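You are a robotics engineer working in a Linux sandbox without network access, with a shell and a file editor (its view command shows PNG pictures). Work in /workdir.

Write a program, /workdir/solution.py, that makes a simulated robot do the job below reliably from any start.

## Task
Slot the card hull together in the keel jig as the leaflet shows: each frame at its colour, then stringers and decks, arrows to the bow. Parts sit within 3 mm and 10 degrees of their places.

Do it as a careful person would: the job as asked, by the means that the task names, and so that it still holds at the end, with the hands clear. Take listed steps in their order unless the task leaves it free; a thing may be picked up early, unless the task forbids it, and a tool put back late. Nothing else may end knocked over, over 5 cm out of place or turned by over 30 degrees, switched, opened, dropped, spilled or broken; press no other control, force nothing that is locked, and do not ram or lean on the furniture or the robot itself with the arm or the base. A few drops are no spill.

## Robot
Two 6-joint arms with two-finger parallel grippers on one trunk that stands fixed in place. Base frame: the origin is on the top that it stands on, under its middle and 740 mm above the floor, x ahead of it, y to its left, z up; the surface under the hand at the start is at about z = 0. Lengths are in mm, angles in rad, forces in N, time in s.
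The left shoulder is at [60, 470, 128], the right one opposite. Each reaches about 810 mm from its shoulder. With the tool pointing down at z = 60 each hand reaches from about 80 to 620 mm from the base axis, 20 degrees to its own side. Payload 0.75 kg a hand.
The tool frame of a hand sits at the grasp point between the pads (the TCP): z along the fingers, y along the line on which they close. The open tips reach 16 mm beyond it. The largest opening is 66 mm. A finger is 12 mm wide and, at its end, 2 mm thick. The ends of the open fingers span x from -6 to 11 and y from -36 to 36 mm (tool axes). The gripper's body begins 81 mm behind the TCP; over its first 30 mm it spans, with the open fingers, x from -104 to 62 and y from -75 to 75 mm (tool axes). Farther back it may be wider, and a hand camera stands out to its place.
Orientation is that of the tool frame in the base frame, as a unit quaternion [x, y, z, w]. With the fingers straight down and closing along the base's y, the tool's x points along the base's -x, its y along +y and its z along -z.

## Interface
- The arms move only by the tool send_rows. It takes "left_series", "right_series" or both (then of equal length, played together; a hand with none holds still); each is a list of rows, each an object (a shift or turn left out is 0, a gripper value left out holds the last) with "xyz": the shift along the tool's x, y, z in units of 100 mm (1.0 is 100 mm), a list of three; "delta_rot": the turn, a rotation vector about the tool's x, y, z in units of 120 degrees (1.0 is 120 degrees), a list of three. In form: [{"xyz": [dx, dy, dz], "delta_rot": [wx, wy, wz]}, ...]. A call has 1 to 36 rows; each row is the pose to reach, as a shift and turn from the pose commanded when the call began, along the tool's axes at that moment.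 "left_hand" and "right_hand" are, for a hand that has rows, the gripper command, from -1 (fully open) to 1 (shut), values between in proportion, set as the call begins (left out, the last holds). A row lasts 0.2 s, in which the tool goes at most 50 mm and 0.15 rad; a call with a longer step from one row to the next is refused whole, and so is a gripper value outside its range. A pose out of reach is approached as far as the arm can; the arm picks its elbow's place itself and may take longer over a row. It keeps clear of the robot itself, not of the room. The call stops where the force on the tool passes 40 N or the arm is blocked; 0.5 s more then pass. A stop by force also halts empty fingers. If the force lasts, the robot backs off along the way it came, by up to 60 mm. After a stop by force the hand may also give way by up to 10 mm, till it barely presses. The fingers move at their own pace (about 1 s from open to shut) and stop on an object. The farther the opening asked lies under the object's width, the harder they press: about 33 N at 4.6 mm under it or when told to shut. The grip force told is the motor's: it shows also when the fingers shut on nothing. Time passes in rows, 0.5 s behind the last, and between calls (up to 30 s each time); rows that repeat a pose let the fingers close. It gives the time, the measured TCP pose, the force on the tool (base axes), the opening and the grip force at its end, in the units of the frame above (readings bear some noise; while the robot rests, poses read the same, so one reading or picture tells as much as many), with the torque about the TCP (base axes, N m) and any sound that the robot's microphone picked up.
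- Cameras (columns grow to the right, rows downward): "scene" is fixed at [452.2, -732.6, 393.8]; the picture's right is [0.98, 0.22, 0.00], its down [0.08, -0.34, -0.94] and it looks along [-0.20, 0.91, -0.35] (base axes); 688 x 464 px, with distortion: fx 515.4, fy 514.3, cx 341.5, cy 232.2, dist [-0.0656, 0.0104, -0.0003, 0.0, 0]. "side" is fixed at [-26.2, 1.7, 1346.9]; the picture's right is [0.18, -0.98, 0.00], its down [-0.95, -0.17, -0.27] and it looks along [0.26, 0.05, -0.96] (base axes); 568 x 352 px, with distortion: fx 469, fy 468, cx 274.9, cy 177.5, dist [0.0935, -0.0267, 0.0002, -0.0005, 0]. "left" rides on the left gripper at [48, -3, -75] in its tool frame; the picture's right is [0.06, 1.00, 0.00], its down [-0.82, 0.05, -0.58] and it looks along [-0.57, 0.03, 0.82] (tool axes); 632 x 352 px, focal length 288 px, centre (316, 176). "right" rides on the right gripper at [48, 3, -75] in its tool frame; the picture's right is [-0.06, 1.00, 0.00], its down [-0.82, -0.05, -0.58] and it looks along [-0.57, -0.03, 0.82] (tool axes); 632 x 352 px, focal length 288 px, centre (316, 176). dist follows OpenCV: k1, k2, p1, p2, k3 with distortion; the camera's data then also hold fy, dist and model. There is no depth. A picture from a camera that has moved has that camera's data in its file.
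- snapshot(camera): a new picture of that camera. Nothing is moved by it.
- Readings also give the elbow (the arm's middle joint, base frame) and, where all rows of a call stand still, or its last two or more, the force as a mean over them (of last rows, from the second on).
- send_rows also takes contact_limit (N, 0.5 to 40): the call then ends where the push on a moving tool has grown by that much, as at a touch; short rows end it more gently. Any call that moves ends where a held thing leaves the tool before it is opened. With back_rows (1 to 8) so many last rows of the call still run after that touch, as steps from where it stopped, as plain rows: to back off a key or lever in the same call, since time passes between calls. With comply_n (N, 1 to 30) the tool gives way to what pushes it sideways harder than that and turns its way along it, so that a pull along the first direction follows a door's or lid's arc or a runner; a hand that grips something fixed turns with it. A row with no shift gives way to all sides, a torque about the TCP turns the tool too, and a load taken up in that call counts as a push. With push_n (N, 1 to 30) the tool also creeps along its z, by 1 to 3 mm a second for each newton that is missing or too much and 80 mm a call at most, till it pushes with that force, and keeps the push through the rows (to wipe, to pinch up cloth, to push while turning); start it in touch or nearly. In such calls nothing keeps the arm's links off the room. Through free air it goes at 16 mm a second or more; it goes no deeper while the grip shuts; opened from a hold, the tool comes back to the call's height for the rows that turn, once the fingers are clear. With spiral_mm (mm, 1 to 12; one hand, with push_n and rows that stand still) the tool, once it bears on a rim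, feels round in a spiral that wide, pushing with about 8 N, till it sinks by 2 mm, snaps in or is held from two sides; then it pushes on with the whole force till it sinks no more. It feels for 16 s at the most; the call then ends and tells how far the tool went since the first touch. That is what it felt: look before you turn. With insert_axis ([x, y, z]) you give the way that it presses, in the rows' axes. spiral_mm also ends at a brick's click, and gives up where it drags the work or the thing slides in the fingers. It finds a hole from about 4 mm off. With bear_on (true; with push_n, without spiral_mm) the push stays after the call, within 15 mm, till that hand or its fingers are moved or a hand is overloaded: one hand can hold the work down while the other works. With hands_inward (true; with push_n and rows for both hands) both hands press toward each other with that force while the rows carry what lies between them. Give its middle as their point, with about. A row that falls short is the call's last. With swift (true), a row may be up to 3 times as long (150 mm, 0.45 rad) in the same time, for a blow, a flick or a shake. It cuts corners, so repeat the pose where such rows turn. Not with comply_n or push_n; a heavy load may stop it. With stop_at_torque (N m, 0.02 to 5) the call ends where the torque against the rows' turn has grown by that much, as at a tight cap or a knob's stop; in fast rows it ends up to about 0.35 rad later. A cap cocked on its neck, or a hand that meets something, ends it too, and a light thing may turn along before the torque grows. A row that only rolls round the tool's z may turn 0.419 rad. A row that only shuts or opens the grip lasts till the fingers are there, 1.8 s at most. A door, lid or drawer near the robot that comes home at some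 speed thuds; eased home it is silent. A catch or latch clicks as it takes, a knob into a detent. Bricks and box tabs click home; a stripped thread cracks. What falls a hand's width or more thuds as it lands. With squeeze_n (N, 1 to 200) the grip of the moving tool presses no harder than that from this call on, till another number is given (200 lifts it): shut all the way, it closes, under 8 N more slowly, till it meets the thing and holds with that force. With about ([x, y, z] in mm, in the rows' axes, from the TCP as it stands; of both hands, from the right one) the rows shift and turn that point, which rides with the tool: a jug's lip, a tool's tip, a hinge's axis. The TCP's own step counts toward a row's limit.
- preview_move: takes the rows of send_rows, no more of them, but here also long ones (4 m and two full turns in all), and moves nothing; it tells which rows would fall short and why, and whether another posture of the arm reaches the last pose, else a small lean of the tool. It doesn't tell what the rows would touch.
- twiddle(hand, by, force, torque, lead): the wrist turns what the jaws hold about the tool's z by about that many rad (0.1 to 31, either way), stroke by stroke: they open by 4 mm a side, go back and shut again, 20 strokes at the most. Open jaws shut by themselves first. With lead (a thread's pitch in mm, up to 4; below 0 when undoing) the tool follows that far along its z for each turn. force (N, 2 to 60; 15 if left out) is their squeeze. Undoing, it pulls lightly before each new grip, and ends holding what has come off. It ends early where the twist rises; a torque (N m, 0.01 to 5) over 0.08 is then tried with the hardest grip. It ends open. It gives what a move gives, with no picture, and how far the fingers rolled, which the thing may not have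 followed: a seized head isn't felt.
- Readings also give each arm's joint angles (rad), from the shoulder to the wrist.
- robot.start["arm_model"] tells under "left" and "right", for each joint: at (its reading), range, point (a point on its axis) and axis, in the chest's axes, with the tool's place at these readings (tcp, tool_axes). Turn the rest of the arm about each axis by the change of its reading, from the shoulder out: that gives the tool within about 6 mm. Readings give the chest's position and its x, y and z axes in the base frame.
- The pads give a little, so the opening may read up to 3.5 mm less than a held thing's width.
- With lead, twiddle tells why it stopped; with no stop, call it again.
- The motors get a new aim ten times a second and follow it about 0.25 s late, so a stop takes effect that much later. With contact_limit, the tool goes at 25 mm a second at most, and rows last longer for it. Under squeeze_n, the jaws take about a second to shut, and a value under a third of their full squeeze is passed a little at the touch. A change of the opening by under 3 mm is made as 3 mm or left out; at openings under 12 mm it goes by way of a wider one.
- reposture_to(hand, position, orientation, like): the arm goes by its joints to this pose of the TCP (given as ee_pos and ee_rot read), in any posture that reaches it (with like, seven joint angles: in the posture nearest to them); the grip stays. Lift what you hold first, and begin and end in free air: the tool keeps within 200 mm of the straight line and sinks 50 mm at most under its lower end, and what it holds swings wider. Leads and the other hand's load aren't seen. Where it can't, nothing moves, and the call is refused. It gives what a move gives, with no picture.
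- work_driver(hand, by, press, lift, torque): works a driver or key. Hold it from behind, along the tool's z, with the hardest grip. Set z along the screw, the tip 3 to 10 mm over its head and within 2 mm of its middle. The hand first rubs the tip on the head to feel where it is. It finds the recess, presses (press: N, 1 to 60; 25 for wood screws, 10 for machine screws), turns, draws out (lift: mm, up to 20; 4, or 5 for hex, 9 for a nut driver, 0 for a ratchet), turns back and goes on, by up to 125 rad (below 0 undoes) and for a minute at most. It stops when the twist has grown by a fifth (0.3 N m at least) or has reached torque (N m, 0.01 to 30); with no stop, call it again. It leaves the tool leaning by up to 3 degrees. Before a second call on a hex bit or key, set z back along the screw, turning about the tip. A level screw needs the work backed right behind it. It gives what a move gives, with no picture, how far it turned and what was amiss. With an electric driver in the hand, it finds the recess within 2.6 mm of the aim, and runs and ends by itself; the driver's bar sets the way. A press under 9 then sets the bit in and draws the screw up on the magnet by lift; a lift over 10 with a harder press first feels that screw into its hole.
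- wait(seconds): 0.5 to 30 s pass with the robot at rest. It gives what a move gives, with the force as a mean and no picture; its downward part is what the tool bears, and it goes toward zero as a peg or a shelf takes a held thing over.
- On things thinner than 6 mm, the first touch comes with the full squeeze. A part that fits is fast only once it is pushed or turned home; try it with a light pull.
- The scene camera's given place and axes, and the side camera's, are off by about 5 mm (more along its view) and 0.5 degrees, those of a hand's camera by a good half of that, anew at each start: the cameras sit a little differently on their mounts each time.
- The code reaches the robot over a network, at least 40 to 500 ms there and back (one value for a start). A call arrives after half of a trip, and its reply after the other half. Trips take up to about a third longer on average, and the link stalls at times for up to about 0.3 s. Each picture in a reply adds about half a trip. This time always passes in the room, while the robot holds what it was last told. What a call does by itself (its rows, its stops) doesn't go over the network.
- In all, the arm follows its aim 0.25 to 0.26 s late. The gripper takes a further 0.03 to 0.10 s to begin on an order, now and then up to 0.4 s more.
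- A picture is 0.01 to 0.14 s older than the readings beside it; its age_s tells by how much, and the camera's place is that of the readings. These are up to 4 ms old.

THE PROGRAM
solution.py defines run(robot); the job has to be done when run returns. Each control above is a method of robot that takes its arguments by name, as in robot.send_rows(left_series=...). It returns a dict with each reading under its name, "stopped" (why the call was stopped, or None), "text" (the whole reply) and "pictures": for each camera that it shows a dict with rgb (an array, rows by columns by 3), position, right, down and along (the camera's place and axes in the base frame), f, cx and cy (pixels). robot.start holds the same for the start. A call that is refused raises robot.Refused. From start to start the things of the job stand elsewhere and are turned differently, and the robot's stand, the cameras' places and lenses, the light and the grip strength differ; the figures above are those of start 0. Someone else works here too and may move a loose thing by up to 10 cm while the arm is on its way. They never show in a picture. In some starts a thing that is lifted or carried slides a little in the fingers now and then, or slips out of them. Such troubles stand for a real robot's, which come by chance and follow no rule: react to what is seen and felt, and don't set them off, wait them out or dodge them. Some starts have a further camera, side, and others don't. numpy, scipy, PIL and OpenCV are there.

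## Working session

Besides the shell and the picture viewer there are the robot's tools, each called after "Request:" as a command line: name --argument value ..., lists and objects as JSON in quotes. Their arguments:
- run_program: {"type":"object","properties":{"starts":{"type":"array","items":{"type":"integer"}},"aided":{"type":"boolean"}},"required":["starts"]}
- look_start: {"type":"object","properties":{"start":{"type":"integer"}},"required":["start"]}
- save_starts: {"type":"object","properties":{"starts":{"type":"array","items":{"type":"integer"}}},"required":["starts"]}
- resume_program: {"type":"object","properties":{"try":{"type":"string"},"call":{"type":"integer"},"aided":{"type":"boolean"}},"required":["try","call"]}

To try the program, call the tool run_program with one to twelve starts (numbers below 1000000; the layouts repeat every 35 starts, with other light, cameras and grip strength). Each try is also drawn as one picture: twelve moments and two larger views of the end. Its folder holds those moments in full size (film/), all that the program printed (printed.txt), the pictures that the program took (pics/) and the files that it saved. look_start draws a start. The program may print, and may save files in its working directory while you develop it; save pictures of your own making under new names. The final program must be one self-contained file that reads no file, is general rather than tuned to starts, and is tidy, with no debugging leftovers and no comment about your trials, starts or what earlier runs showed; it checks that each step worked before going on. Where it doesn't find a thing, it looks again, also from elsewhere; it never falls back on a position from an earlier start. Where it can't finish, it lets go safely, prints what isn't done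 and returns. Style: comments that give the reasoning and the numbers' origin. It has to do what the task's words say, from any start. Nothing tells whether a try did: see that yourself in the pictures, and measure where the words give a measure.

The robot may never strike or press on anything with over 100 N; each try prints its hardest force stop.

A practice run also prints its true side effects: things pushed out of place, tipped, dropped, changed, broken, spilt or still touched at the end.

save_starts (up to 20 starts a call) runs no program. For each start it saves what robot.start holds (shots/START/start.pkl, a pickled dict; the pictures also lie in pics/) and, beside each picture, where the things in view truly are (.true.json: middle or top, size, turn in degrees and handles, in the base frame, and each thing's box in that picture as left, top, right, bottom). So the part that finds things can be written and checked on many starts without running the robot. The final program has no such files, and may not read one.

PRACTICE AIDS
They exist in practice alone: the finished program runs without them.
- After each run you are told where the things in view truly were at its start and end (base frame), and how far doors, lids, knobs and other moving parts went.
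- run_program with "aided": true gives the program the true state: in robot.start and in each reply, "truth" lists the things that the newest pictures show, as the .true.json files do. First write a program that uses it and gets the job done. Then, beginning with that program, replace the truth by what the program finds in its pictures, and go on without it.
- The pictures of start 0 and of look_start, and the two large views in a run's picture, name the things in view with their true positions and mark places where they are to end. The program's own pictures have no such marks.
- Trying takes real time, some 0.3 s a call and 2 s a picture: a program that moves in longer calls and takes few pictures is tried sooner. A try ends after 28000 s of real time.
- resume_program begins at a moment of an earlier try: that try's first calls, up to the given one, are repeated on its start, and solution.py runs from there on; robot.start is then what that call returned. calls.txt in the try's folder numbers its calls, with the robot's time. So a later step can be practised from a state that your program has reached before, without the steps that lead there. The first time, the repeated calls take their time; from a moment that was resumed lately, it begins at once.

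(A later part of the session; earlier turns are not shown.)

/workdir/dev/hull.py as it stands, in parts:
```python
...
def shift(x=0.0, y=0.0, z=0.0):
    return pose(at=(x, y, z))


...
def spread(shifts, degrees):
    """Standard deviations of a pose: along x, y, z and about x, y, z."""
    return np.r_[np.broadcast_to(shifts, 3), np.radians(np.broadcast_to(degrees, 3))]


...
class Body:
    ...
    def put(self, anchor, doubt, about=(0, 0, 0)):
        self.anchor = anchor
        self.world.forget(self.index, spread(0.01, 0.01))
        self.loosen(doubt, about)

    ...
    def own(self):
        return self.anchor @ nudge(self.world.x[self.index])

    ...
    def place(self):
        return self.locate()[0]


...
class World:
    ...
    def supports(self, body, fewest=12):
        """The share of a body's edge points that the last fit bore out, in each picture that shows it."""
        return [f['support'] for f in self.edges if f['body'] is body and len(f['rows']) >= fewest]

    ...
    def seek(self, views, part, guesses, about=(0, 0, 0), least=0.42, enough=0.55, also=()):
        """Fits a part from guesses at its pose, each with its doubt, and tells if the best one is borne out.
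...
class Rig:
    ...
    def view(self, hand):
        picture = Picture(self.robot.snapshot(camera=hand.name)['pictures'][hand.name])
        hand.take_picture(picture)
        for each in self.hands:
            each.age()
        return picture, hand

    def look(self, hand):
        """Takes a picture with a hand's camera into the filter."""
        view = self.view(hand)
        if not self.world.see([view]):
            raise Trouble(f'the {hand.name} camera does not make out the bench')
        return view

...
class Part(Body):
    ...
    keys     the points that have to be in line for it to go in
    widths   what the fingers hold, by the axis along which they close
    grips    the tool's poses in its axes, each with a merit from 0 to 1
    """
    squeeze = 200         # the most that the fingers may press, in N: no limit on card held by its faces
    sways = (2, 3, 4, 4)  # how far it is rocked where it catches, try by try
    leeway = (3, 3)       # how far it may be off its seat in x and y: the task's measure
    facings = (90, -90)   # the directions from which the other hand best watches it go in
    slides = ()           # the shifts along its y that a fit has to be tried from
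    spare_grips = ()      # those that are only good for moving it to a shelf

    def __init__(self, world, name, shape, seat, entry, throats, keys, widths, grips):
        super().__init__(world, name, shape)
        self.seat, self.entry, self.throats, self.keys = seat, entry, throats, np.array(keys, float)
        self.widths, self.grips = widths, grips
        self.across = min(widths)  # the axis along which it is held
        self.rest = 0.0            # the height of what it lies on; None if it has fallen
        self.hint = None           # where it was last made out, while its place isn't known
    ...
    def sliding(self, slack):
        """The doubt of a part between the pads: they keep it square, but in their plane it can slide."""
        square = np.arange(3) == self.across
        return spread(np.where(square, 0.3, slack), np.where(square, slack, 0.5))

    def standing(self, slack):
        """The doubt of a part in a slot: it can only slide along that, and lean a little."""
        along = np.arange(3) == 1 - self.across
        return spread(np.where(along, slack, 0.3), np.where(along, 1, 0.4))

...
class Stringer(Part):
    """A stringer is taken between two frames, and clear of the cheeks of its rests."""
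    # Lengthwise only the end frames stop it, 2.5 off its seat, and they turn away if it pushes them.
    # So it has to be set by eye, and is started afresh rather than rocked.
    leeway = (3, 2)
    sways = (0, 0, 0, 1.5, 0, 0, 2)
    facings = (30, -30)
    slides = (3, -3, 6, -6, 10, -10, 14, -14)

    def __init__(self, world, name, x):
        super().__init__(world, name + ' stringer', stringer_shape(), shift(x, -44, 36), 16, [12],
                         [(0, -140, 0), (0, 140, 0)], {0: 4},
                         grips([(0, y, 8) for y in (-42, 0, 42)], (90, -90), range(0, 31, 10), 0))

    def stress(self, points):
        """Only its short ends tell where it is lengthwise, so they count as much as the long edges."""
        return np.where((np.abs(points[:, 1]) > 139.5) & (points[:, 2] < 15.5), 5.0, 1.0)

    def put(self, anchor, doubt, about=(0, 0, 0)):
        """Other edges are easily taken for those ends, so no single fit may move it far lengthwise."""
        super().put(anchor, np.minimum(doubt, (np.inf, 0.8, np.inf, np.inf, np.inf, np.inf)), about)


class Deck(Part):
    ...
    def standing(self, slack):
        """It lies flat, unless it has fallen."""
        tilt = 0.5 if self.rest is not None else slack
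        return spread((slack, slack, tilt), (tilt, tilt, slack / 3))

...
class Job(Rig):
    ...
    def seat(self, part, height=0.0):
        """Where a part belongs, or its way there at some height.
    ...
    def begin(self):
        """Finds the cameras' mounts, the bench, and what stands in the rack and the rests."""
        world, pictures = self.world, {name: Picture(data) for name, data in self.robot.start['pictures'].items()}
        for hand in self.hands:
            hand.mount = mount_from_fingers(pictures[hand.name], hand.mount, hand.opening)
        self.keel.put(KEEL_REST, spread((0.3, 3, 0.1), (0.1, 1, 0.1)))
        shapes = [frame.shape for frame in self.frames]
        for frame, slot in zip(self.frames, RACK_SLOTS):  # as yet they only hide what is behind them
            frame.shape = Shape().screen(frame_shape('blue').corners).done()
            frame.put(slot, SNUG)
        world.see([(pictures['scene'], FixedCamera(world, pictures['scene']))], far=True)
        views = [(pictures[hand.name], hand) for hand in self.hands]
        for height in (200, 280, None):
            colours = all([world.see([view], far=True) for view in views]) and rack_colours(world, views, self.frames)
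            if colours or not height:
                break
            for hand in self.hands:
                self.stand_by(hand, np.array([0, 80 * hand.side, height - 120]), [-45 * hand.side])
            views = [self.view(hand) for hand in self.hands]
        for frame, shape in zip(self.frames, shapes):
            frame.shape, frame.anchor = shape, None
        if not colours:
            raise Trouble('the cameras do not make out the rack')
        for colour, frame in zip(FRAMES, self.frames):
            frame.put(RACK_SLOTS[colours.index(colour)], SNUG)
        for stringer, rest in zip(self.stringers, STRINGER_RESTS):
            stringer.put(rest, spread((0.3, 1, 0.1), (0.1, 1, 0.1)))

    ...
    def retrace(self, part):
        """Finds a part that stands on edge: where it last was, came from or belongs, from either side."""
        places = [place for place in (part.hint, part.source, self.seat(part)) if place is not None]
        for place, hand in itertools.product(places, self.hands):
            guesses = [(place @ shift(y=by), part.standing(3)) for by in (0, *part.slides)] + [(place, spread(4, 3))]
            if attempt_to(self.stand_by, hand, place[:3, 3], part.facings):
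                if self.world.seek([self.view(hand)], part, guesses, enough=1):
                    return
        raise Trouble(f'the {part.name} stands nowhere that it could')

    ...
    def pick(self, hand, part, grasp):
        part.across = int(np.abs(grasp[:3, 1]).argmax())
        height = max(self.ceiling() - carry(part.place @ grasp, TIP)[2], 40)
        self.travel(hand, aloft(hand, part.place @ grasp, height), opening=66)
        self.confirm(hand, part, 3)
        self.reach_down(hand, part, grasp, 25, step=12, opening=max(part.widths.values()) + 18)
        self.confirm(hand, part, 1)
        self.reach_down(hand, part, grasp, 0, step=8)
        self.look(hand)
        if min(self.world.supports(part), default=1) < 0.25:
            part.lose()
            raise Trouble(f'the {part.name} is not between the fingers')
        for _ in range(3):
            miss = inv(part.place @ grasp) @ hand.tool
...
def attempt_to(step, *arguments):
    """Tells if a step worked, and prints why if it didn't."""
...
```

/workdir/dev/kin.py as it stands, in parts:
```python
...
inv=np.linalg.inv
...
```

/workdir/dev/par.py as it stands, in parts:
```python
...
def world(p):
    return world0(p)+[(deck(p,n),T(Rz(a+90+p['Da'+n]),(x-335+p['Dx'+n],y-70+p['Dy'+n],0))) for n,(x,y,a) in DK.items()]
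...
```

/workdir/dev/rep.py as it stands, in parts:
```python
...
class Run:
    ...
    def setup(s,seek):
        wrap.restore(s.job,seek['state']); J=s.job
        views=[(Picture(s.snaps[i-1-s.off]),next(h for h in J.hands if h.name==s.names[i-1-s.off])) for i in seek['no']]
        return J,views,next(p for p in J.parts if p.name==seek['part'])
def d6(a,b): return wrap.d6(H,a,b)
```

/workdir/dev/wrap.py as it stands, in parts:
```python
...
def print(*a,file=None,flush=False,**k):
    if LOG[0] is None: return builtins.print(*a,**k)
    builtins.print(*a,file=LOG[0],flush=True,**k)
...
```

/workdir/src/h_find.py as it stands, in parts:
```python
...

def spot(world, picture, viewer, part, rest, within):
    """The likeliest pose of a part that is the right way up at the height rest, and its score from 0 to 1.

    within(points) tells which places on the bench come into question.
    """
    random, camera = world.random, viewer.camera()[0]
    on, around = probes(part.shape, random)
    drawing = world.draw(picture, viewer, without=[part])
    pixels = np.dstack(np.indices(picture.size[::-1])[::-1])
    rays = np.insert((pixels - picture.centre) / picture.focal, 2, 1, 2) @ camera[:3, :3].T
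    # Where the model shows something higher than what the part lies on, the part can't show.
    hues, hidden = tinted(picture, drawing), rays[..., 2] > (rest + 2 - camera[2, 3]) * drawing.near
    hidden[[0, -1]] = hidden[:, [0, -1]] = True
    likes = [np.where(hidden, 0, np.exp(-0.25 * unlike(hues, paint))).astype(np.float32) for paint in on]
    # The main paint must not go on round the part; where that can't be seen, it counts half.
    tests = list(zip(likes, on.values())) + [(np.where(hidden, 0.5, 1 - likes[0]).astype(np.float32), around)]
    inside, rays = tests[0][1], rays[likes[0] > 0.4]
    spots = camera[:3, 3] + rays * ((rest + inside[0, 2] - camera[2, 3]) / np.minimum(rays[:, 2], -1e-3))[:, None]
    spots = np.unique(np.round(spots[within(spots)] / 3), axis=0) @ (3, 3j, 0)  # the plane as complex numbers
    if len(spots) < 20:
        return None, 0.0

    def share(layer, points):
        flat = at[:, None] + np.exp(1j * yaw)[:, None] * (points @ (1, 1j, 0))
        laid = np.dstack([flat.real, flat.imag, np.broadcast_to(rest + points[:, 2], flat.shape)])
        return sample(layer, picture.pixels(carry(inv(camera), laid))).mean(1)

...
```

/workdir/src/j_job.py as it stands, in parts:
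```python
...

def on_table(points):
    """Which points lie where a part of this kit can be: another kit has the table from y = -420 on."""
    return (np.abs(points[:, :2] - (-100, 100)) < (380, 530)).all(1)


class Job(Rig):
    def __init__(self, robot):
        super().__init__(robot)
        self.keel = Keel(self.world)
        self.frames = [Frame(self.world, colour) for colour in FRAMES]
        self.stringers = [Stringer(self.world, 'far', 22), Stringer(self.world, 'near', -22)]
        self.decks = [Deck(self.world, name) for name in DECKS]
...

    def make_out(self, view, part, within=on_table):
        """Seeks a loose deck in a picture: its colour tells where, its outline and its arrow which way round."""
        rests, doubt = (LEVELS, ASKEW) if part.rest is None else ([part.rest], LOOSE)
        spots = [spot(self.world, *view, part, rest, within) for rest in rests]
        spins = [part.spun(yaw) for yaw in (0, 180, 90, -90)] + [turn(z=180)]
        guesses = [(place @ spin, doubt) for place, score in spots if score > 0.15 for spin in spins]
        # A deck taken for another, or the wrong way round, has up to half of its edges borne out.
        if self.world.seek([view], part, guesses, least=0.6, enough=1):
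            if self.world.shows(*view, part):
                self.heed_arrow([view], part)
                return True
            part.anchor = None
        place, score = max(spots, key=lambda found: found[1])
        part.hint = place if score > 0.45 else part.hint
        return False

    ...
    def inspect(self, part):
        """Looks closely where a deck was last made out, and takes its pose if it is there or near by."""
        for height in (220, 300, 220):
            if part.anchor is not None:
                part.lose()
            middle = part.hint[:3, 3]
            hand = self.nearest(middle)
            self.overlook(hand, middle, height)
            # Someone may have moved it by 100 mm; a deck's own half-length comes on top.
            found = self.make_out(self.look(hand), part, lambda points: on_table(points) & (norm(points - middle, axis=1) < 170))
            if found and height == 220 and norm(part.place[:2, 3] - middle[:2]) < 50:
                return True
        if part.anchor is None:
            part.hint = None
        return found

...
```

```bash
cd /workdir; python3 - <<'E'
def sub(f,a,b,n=1):
    p='src/'+f; s=open(p).read(); assert s.count(a)==n,(f,a,s.count(a)); open(p,'w').write(s.replace(a,b))
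sub('i_parts.py','''    slides = ()           # the shifts along its y that a fit has to be tried from
''','''    gape = 18             # how much wider than it the fingers come down
    slides = ()           # the shifts along its y from which a fit in the hand has to be tried too
    strays = [(0, 0)]     # the shifts from which it is sought where it should stand
''')
sub('i_parts.py','''    slides = (3, -3, 6, -6, 10, -10, 14, -14)
''','''    slides = (4, -4, 8, -8, 12, -12, 16, -16)
    # It can stand anywhere along its rests, and in the gaps between their cheeks, 12 from its fellow.
    strays = sorted(itertools.product((0, 15, -15), range(-96, 97, 4)), key=norm)
    gape = 11
''')
sub('j_job.py',"opening=max(part.widths.values()) + 18","opening=max(part.widths.values()) + part.gape")
sub('j_job.py',"stringer.put(rest, spread((0.3, 1, 0.1), (0.1, 1, 0.1)))","stringer.hint = rest")
sub('j_job.py','''            guesses = [(place @ shift(y=by), part.standing(3)) for by in (0, *part.slides)] + [(place, spread(4, 3))]
            if attempt_to(self.stand_by, hand, place[:3, 3], part.facings):
                if self.world.seek([self.view(hand)], part, guesses, enough=1):
                    return
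''','''            guesses = [(place @ shift(*by), spread((1.5, 1.5, 0.3), 0.7)) for by in part.strays] + [(place, spread(4, 3))]
            if attempt_to(self.stand_by, hand, place[:3, 3], part.facings):
                if self.world.seek([self.look(hand)], part, guesses, enough=0.7):
                    return
''')
E
./mkdev.sh; cat > dev/t15.py <<'E'
# replay the stringer's watches in the clear: support by lengthwise guess
from rep import *
import hull
np.set_printoptions(suppress=True,linewidth=220,precision=1)
cv2.setNumThreads(1)
for f in sys.argv[1:]:
    R=Run('../runs/'+f); print(f); n=0
    for s in R.seeks:
        if 'stringer' not in s['part'] or len(s['no'])<2: continue
        J,views,p=R.setup(s)
        if not p.hand or d6(J.seat(p),p.place)[2]<15: continue
        n+=1
        if n>4: break
        out=[]
        for by in (-16,-12,-8,-4,0,4,8,12,16):
            J,views,p=R.setup(s); g=s['guesses'][0][0]
            ok=J.world.seek(views,p,[(g@shift(y=by),p.sliding(3))],*s['a'],also=[J.keel],least=0)
            out.append(f"{(inv(g)@p.own())[1,3]:5.1f}:"+'/'.join(f'{v:.2f}'[1:] for v in J.world.supports(p)))
        print(s['no'][0],s['part'][:4],' '.join(out),flush=True)
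E
cd dev; python3 t15.py 016_start25 016_start27 016_start23 016_start24 016_start26 016_start28
```

```text
016_start25
128 far  -15.6:.77/.53 -13.8:.46/.55  -9.0:.45/.57  -5.2:.47/.53  -0.7:.51/.57   3.5:.47/.56   6.6:.45/.54  10.6:.46/.55  14.6:.46/.58
130 far  -17.0:.75/.62 -12.6:.55/.65  -8.6:.60/.63  -3.6:.46/.63  -0.9:.49/.63   3.3:.62/.66   7.1:.61/.66  11.9:.50/.67  15.7:.61/.67
134 far  -16.0:.62/.57 -13.9:.75/.61  -9.2:.55/.56  -5.9:.61/.60  -0.8:.64/.64   2.7:.53/.58   7.5:.54/.62   9.6:.58/.64  15.3:.54/.63
138 far  -15.1:.78/.59 -14.0:.79/.57  -9.3:.51/.60  -5.1:.58/.63  -1.3:.51/.59   4.5:.41/.61   6.6:.51/.58  11.1:.52/.64  14.3:.51/.63
016_start27
128 far  -15.6:.44/.66 -12.3:.48/.68  -8.6:.42/.70  -2.1:.63/.68  -0.7:.68/.70   3.9:.44/.68   8.0:.54/.70  10.9:.44/.69  14.8:.41/.70
130 far  -15.5:.50/.73 -12.1:.50/.76  -7.4:.48/.75  -3.5:.45/.74  -0.3:.78/.74   3.8:.51/.74   6.9:.46/.75  11.4:.45/.74  15.5:.44/.75
134 far  -15.1:.54/.73 -12.4:.44/.74  -9.1:.52/.73  -5.8:.56/.74  -0.1:.79/.75   1.8:.61/.74   6.9:.58/.74  11.0:.59/.75  15.1:.47/.75
138 far  -15.8:.55/.74 -13.3:.56/.74  -7.0:.65/.72  -2.9:.42/.73   1.7:.49/.73   4.1:.73/.73   5.3:.64/.73  10.6:.45/.74  14.7:.48/.74
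016_start23
174 far  -14.5:.43/.67 -11.8:.53/.70  -7.9:.45/.70  -2.5:.53/.71   0.6:.79/.69   3.2:.53/.69   7.1:.57/.69  12.3:.39/.68  15.7:.48/.70
176 far  -15.8:.60/.68 -10.8:.67/.66  -7.8:.55/.70  -4.4:.58/.71   0.4:.83/.69   2.4:.59/.71   7.6:.64/.67  11.9:.57/.63  15.8:.63/.64
185 near -17.2:.47/.70 -11.8:.50/.76  -8.3:.53/.73  -5.6:.62/.69  -0.3:.68/.75   2.3:.56/.77   7.1:.46/.67  10.9:.56/.66  14.2:.43/.75
187 near -16.1:.57/.74 -13.0:.66/.65  -8.1:.56/.72  -5.0:.52/.68  -0.2:.79/.70   3.3:.50/.73   6.0:.50/.73  10.8:.58/.66  14.9:.48/.71
016_start24
128 far  -15.1:.35/.65 -12.2:.31/.61  -6.9:.43/.63  -3.0:.47/.63   0.1:.68/.62   2.4:.35/.65   6.2:.39/.67  10.0:.37/.62  14.5:.41/.66
130 far  -14.8:.59/.70 -12.0:.58/.71  -9.4:.61/.71  -3.1:.73/.71   0.5:.82/.72   1.4:.71/.73   6.3:.51/.73  10.6:.61/.73  14.4:.63/.74
134 far  -14.8:.61/.71 -12.3:.60/.70  -6.9:.54/.71  -3.1:.56/.71   0.3:.82/.72   2.1:.48/.70   7.0:.48/.74  10.1:.47/.73  14.3:.47/.74
143 near -17.0:.48/.69 -11.1:.36/.68  -8.4:.35/.67  -4.3:.49/.70  -1.0:.70/.70   2.0:.38/.69   7.1:.38/.69  10.9:.43/.70  13.9:.36/.69
016_start26
230 far  -17.2:.38/.77 -13.2:.45/.78  -7.5:.42/.78  -2.5:.45/.80   1.0:.64/.79   1.7:.72/.78   5.9:.48/.80  11.1:.60/.78  14.7:.51/.80
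232 far  -16.5:.57/.72 -11.9:.60/.73  -8.3:.56/.75  -5.2:.68/.74   0.2:.82/.74   3.1:.61/.76   7.4:.64/.74  11.2:.61/.75  15.5:.50/.75
241 near -16.4:.58/.75 -12.7:.49/.74  -8.3:.57/.77  -1.8:.77/.75  -0.6:.79/.75   2.8:.50/.77   7.4:.46/.76  12.0:.40/.75  15.1:.41/.79
243 near -17.1:.61/.78 -13.3:.59/.79  -8.6:.44/.79  -3.9:.50/.81  -0.4:.81/.80   3.8:.51/.79   8.5:.48/.78  12.2:.44/.78  15.6:.43/.78
016_start28
114 far  -15.7:.40/.68 -12.8:.42/.65  -6.5:.47/.65  -3.2:.45/.67  -0.5:.61/.68   2.8:.60/.61   7.1:.48/.64  11.7:.34/.64  15.4:.39/.68
116 far  -14.9:.56/.70 -12.4:.64/.62  -8.4:.50/.66  -3.8:.48/.64   1.9:.76/.68   2.3:.79/.63   7.6:.56/.62  11.5:.45/.61  16.2:.48/.64
125 near -17.1:.46/.68 -13.0:.41/.69  -7.2:.42/.66  -4.8:.41/.69   0.2:.71/.57   3.8:.25/.59   7.9:.30/.64  11.5:.27/.67  15.7:.30/.68
127 near -17.2:.56/.68 -14.1:.51/.67  -6.4:.40/.68  -2.1:.61/.67  -0.8:.60/.73   2.9:.47/.71   8.2:.39/.72  13.0:.33/.72  16.0:.34/.76
```

```bash
cd /workdir; ls runs/016_start22/ck | sort -n | tail -22 | tr '\n' ' '; grep -n "c58[0-9]\|c59[0-3]\|TROUBLE" runs/016_start22/log.txt | cut -c1-200 | head -24; sed -n 585,594p runs/016_start22/calls.txt | cut -c1-150; cat dev/resume.txt; ls dev/trial*.py
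```

```text
332.pkl 353.pkl 366.pkl 383.pkl 423.pkl 439.pkl 458.pkl 474.pkl 510.pkl 527.pkl 558.pkl 589.pkl 591.pkl 625.pkl 627.pkl 629.pkl 635.pkl 637.pkl 643.pkl 649.pkl 651.pkl 653.pkl 748:   975.6 c580 l 23 to [-162.4  406.1  123.7] miss [ 1.   0.7  0.2 -0.2  0.   0. ] open 66.0 grip 0.1 F [-6.  1. -2.]
751:   978.5 c582 l  8 to [-162.4  406.2   47.3] miss [-0.2  0.5  0.6  0.1 -0.1 -0.1] open 42.0 grip 0.0 F [1. 1. 8.]
754:   980.9 c584 l  5 to [-162.4  406.1   22.2] miss [ 0.7 -0.5  0.4  0.2 -0.1  0.1] open 42.0 grip 0.1 F [2. 1. 9.]
756:   983.3 c586 l  6 to [-161.9  405.4   22.3] miss [ 0.3  0.1  0.   0.1  0.1 -0.1] open 23.2 grip 12.0 F [-1. -1. -1.]
757:   985.1 c587 l  5 to [-161.7  405.5   47.3] miss [ 0.8 -0.5  0.  -0.1  0.1 -0.2] open 23.2 grip 11.6 F [  2.  -0. -12.]
758:   987.5 c588 l  8 to [-160.9  405.   133.7] miss [ 1.  -0.3 -1.1 -0.2  0.1 -0.3] open 23.4 grip 12.1 F [  2.  -1. -10.]
760:TROUBLE the left arm stopped: stopped in row 23 (left hand): the held thing left the tool; the commanded pose is now the measured one
761:   993.4 c589 l 26 to [-118.2 -134.6  132.2] miss [ -4.4  55.8   1.6   0.2  -0.2 -12.2] open 0.0 grip 0.0 F [-3.  6. -3.]
762:RECOVER [c589] stern deck
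763:   996.5 c591 l  6 to [-122.6  -78.8  133.8] miss [-0.1  0.2 -0.   0.  -0.   0. ] open 40.0 grip 0.0 F [  5. -10.   3.]
764:FIT_IN [c591] stern deck
765:LOCATE [c591] stern deck
766:INSPECT [c591] stern deck
767:  1001.9 c592 l 22 to [-123.   230.1  215.3] miss [-1.4  0.  -0.5  0.1 -0.   0.2] open 66.0 grip 0.0 F [ 9. -9.  5.]
768:  1004.9 c593 r 10 to [-152.1 -128.6  249.7] miss [ 1.3 -0.3 -5.3 -0.4  0.3  0.2] open 66.0 grip 0.0 F [ -8. -18. -10.]
1030:TROUBLE no arm reaches the stern deck and its place
1057:TROUBLE no arm reaches the stern deck and its place
1084:TROUBLE no arm reaches the stern deck and its place
1155:TROUBLE no arm reaches the stern deck and its place
1182:TROUBLE no arm reaches the stern deck and its place
1252:TROUBLE no arm reaches the stern deck and its place
1322:TROUBLE no arm reaches the stern deck and its place
1349:TROUBLE no arm reaches the stern deck and its place
1376:TROUBLE no arm reaches the stern deck and its place
585 981.1 s snapshot
586 983.3 s send_rows
587 985.1 s send_rows
588 987.5 s send_rows
589 993.4 s send_rows
590 994.4 s reposture_to
591 996.5 s send_rows
592 1001.9 s send_rows
593 1004.9 s send_rows
594 1005.1 s snapshot
/workdir/runs/007_start5 356
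dev/trial0_preview.py
dev/trial0_squeeze.py
```

```bash
cd /workdir; python3 - <<'E'
def sub(f,a,b,n=1):
    p='src/'+f; s=open(p).read(); assert s.count(a)==n,(f,a,s.count(a)); open(p,'w').write(s.replace(a,b))
sub('j_job.py','''            # Someone may have moved it by 100 mm; a deck's own half-length comes on top.
            found = self.make_out(self.look(hand), part, lambda points: on_table(points) & (norm(points - middle, axis=1) < 170))
''','''            # Someone may have moved it by 100 mm; a deck's own half-length comes on top.
            found = self.make_out(self.look(hand), part, middle, 170)
''')
sub('j_job.py','def make_out(self, view, part, within=on_table):','def make_out(self, view, part, middle=np.zeros(3), radius=np.inf):')
sub('j_job.py','spots = [spot(self.world, *view, part, rest, within) for rest in rests]','spots = [spot(self.world, *view, part, rest, middle, radius) for rest in rests]')
sub('j_job.py','''def on_table(points):
    """Which points lie where a part of this kit can be: another kit has the table from y = -420 on."""
    return (np.abs(points[:, :2] - (-100, 100)) < (380, 530)).all(1)


''','')
sub('h_find.py','''def spot(world, picture, viewer, part, rest, within):
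    """The likeliest pose of a part that is the right way up at the height rest, and its score from 0 to 1.

    within(points) tells which places on the bench come into question.
    """
''','''def on_table(points):
    """Which points lie where a part of this kit can be: another kit has the table from y = -420 on."""
    return (np.abs(points[:, :2] - (-100, 100)) < (380, 530)).all(1)


def spot(world, picture, viewer, part, rest, middle, radius):
    """The likeliest pose of a part that is the right way up at the height rest, and its score from 0 to 1.

    Only places within a radius of some middle come into question.
    """
''')
sub('h_find.py','''    spots = np.unique(np.round(spots[within(spots)] / 3), axis=0)''','''    spots = spots[on_table(spots) & (norm((spots - middle)[:, :2], axis=1) < radius)]
    spots = np.unique(np.round(spots / 3), axis=0)''')
E
./mkdev.sh; echo "/workdir/runs/016_start22 591" > dev/resume.txt
```

```text
(no output)
```

Request:
resume_program --try "016_start22" --call 591

```text
start 22: the program ran to its end; ended at 1124 s after 70 calls; force stops 1, the hardest at 47 N; side effects: none; picture: runs/017_start22/film.png
truly, at the start (base frame, mm): keel middle [523.0, 75.0, 36.0], turned -90.0 degrees; red frame middle [385.0, 30.0, 31.0], turned -90.0 degrees; orange frame middle [385.0, 190.0, 31.0], turned -90.0 degrees; yellow frame middle [385.0, -50.0, 31.0], turned -90.0 degrees; green frame middle [385.0, 110.0, 31.0], turned -90.0 degrees; teal frame middle [385.0, 230.0, 31.0], turned -90.0 degrees; blue frame middle [385.0, -90.0, 31.0], turned -90.0 degrees; purple frame middle [385.0, 150.0, 31.0], turned -90.0 degrees; pink frame middle [385.0, -10.0, 31.0], turned -90.0 degrees; black frame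 middle [385.0, 70.0, 31.0], turned -90.0 degrees; stringer middle [459.0, 70.0, 14.0], turned -90.0 degrees; stringer middle [491.0, 70.0, 14.0], turned -90.0 degrees; bow deck middle [427.0, -163.0, 10.0], turned -22.0 degrees; fore deck middle [387.0, 351.0, 10.0], turned 27.0 degrees; middle deck middle [104.0, -167.0, 10.0], turned 152.0 degrees; stern deck middle [207.0, 486.0, 10.0], turned 149.0 degrees
truly, at the end (base frame, mm): keel middle [267.0, 74.0, 44.0], turned -90.0 degrees; red frame middle [267.0, 219.0, 41.0], turned -89.0 degrees; orange frame middle [267.0, 177.0, 41.0], turned -90.0 degrees; yellow frame middle [267.0, 135.0, 41.0], turned -90.0 degrees; green frame middle [267.0, 93.0, 41.0], turned -90.0 degrees; teal frame middle [267.0, 51.0, 41.0], turned -90.0 degrees; blue frame middle [267.0, 9.0, 41.0], turned -90.0 degrees; purple frame middle [267.0, -33.0, 41.0], turned -90.0 degrees; pink frame middle [267.0, -75.0, 41.0], turned -90.0 degrees; black frame middle [267.0, -117.0, 41.0], turned -90.0 degrees; stringer middle [289.0, 31.0, 58.0], turned -90.0 degrees; stringer middle [245.0, 31.0, 58.0], turned -90.0 degrees; bow deck middle [267.0, 231.0, 76.0], turned -90.0 degrees; fore deck middle [267.0, 115.0, 76.0], turned -90.0 degrees; middle deck middle [267.0, 9.0, 76.0], turned -90.0 degrees; stern deck middle [266.0, -85.0, 76.0], turned -90.0 degrees
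The teal frame does not show well in the hull.
The blue frame does not show well in the hull.
A step failed: the left arm stopped: stopped in row 5 (left hand): the force on the tool passed its limit at 47 N (the readings are from after the stop); the commanded pose is now the measured one.
The teal frame does not show well in the hull.
The teal frame does not show well in the hull.
Not in place: orange frame.
real 166 cpu 29 sim 1123.5
```

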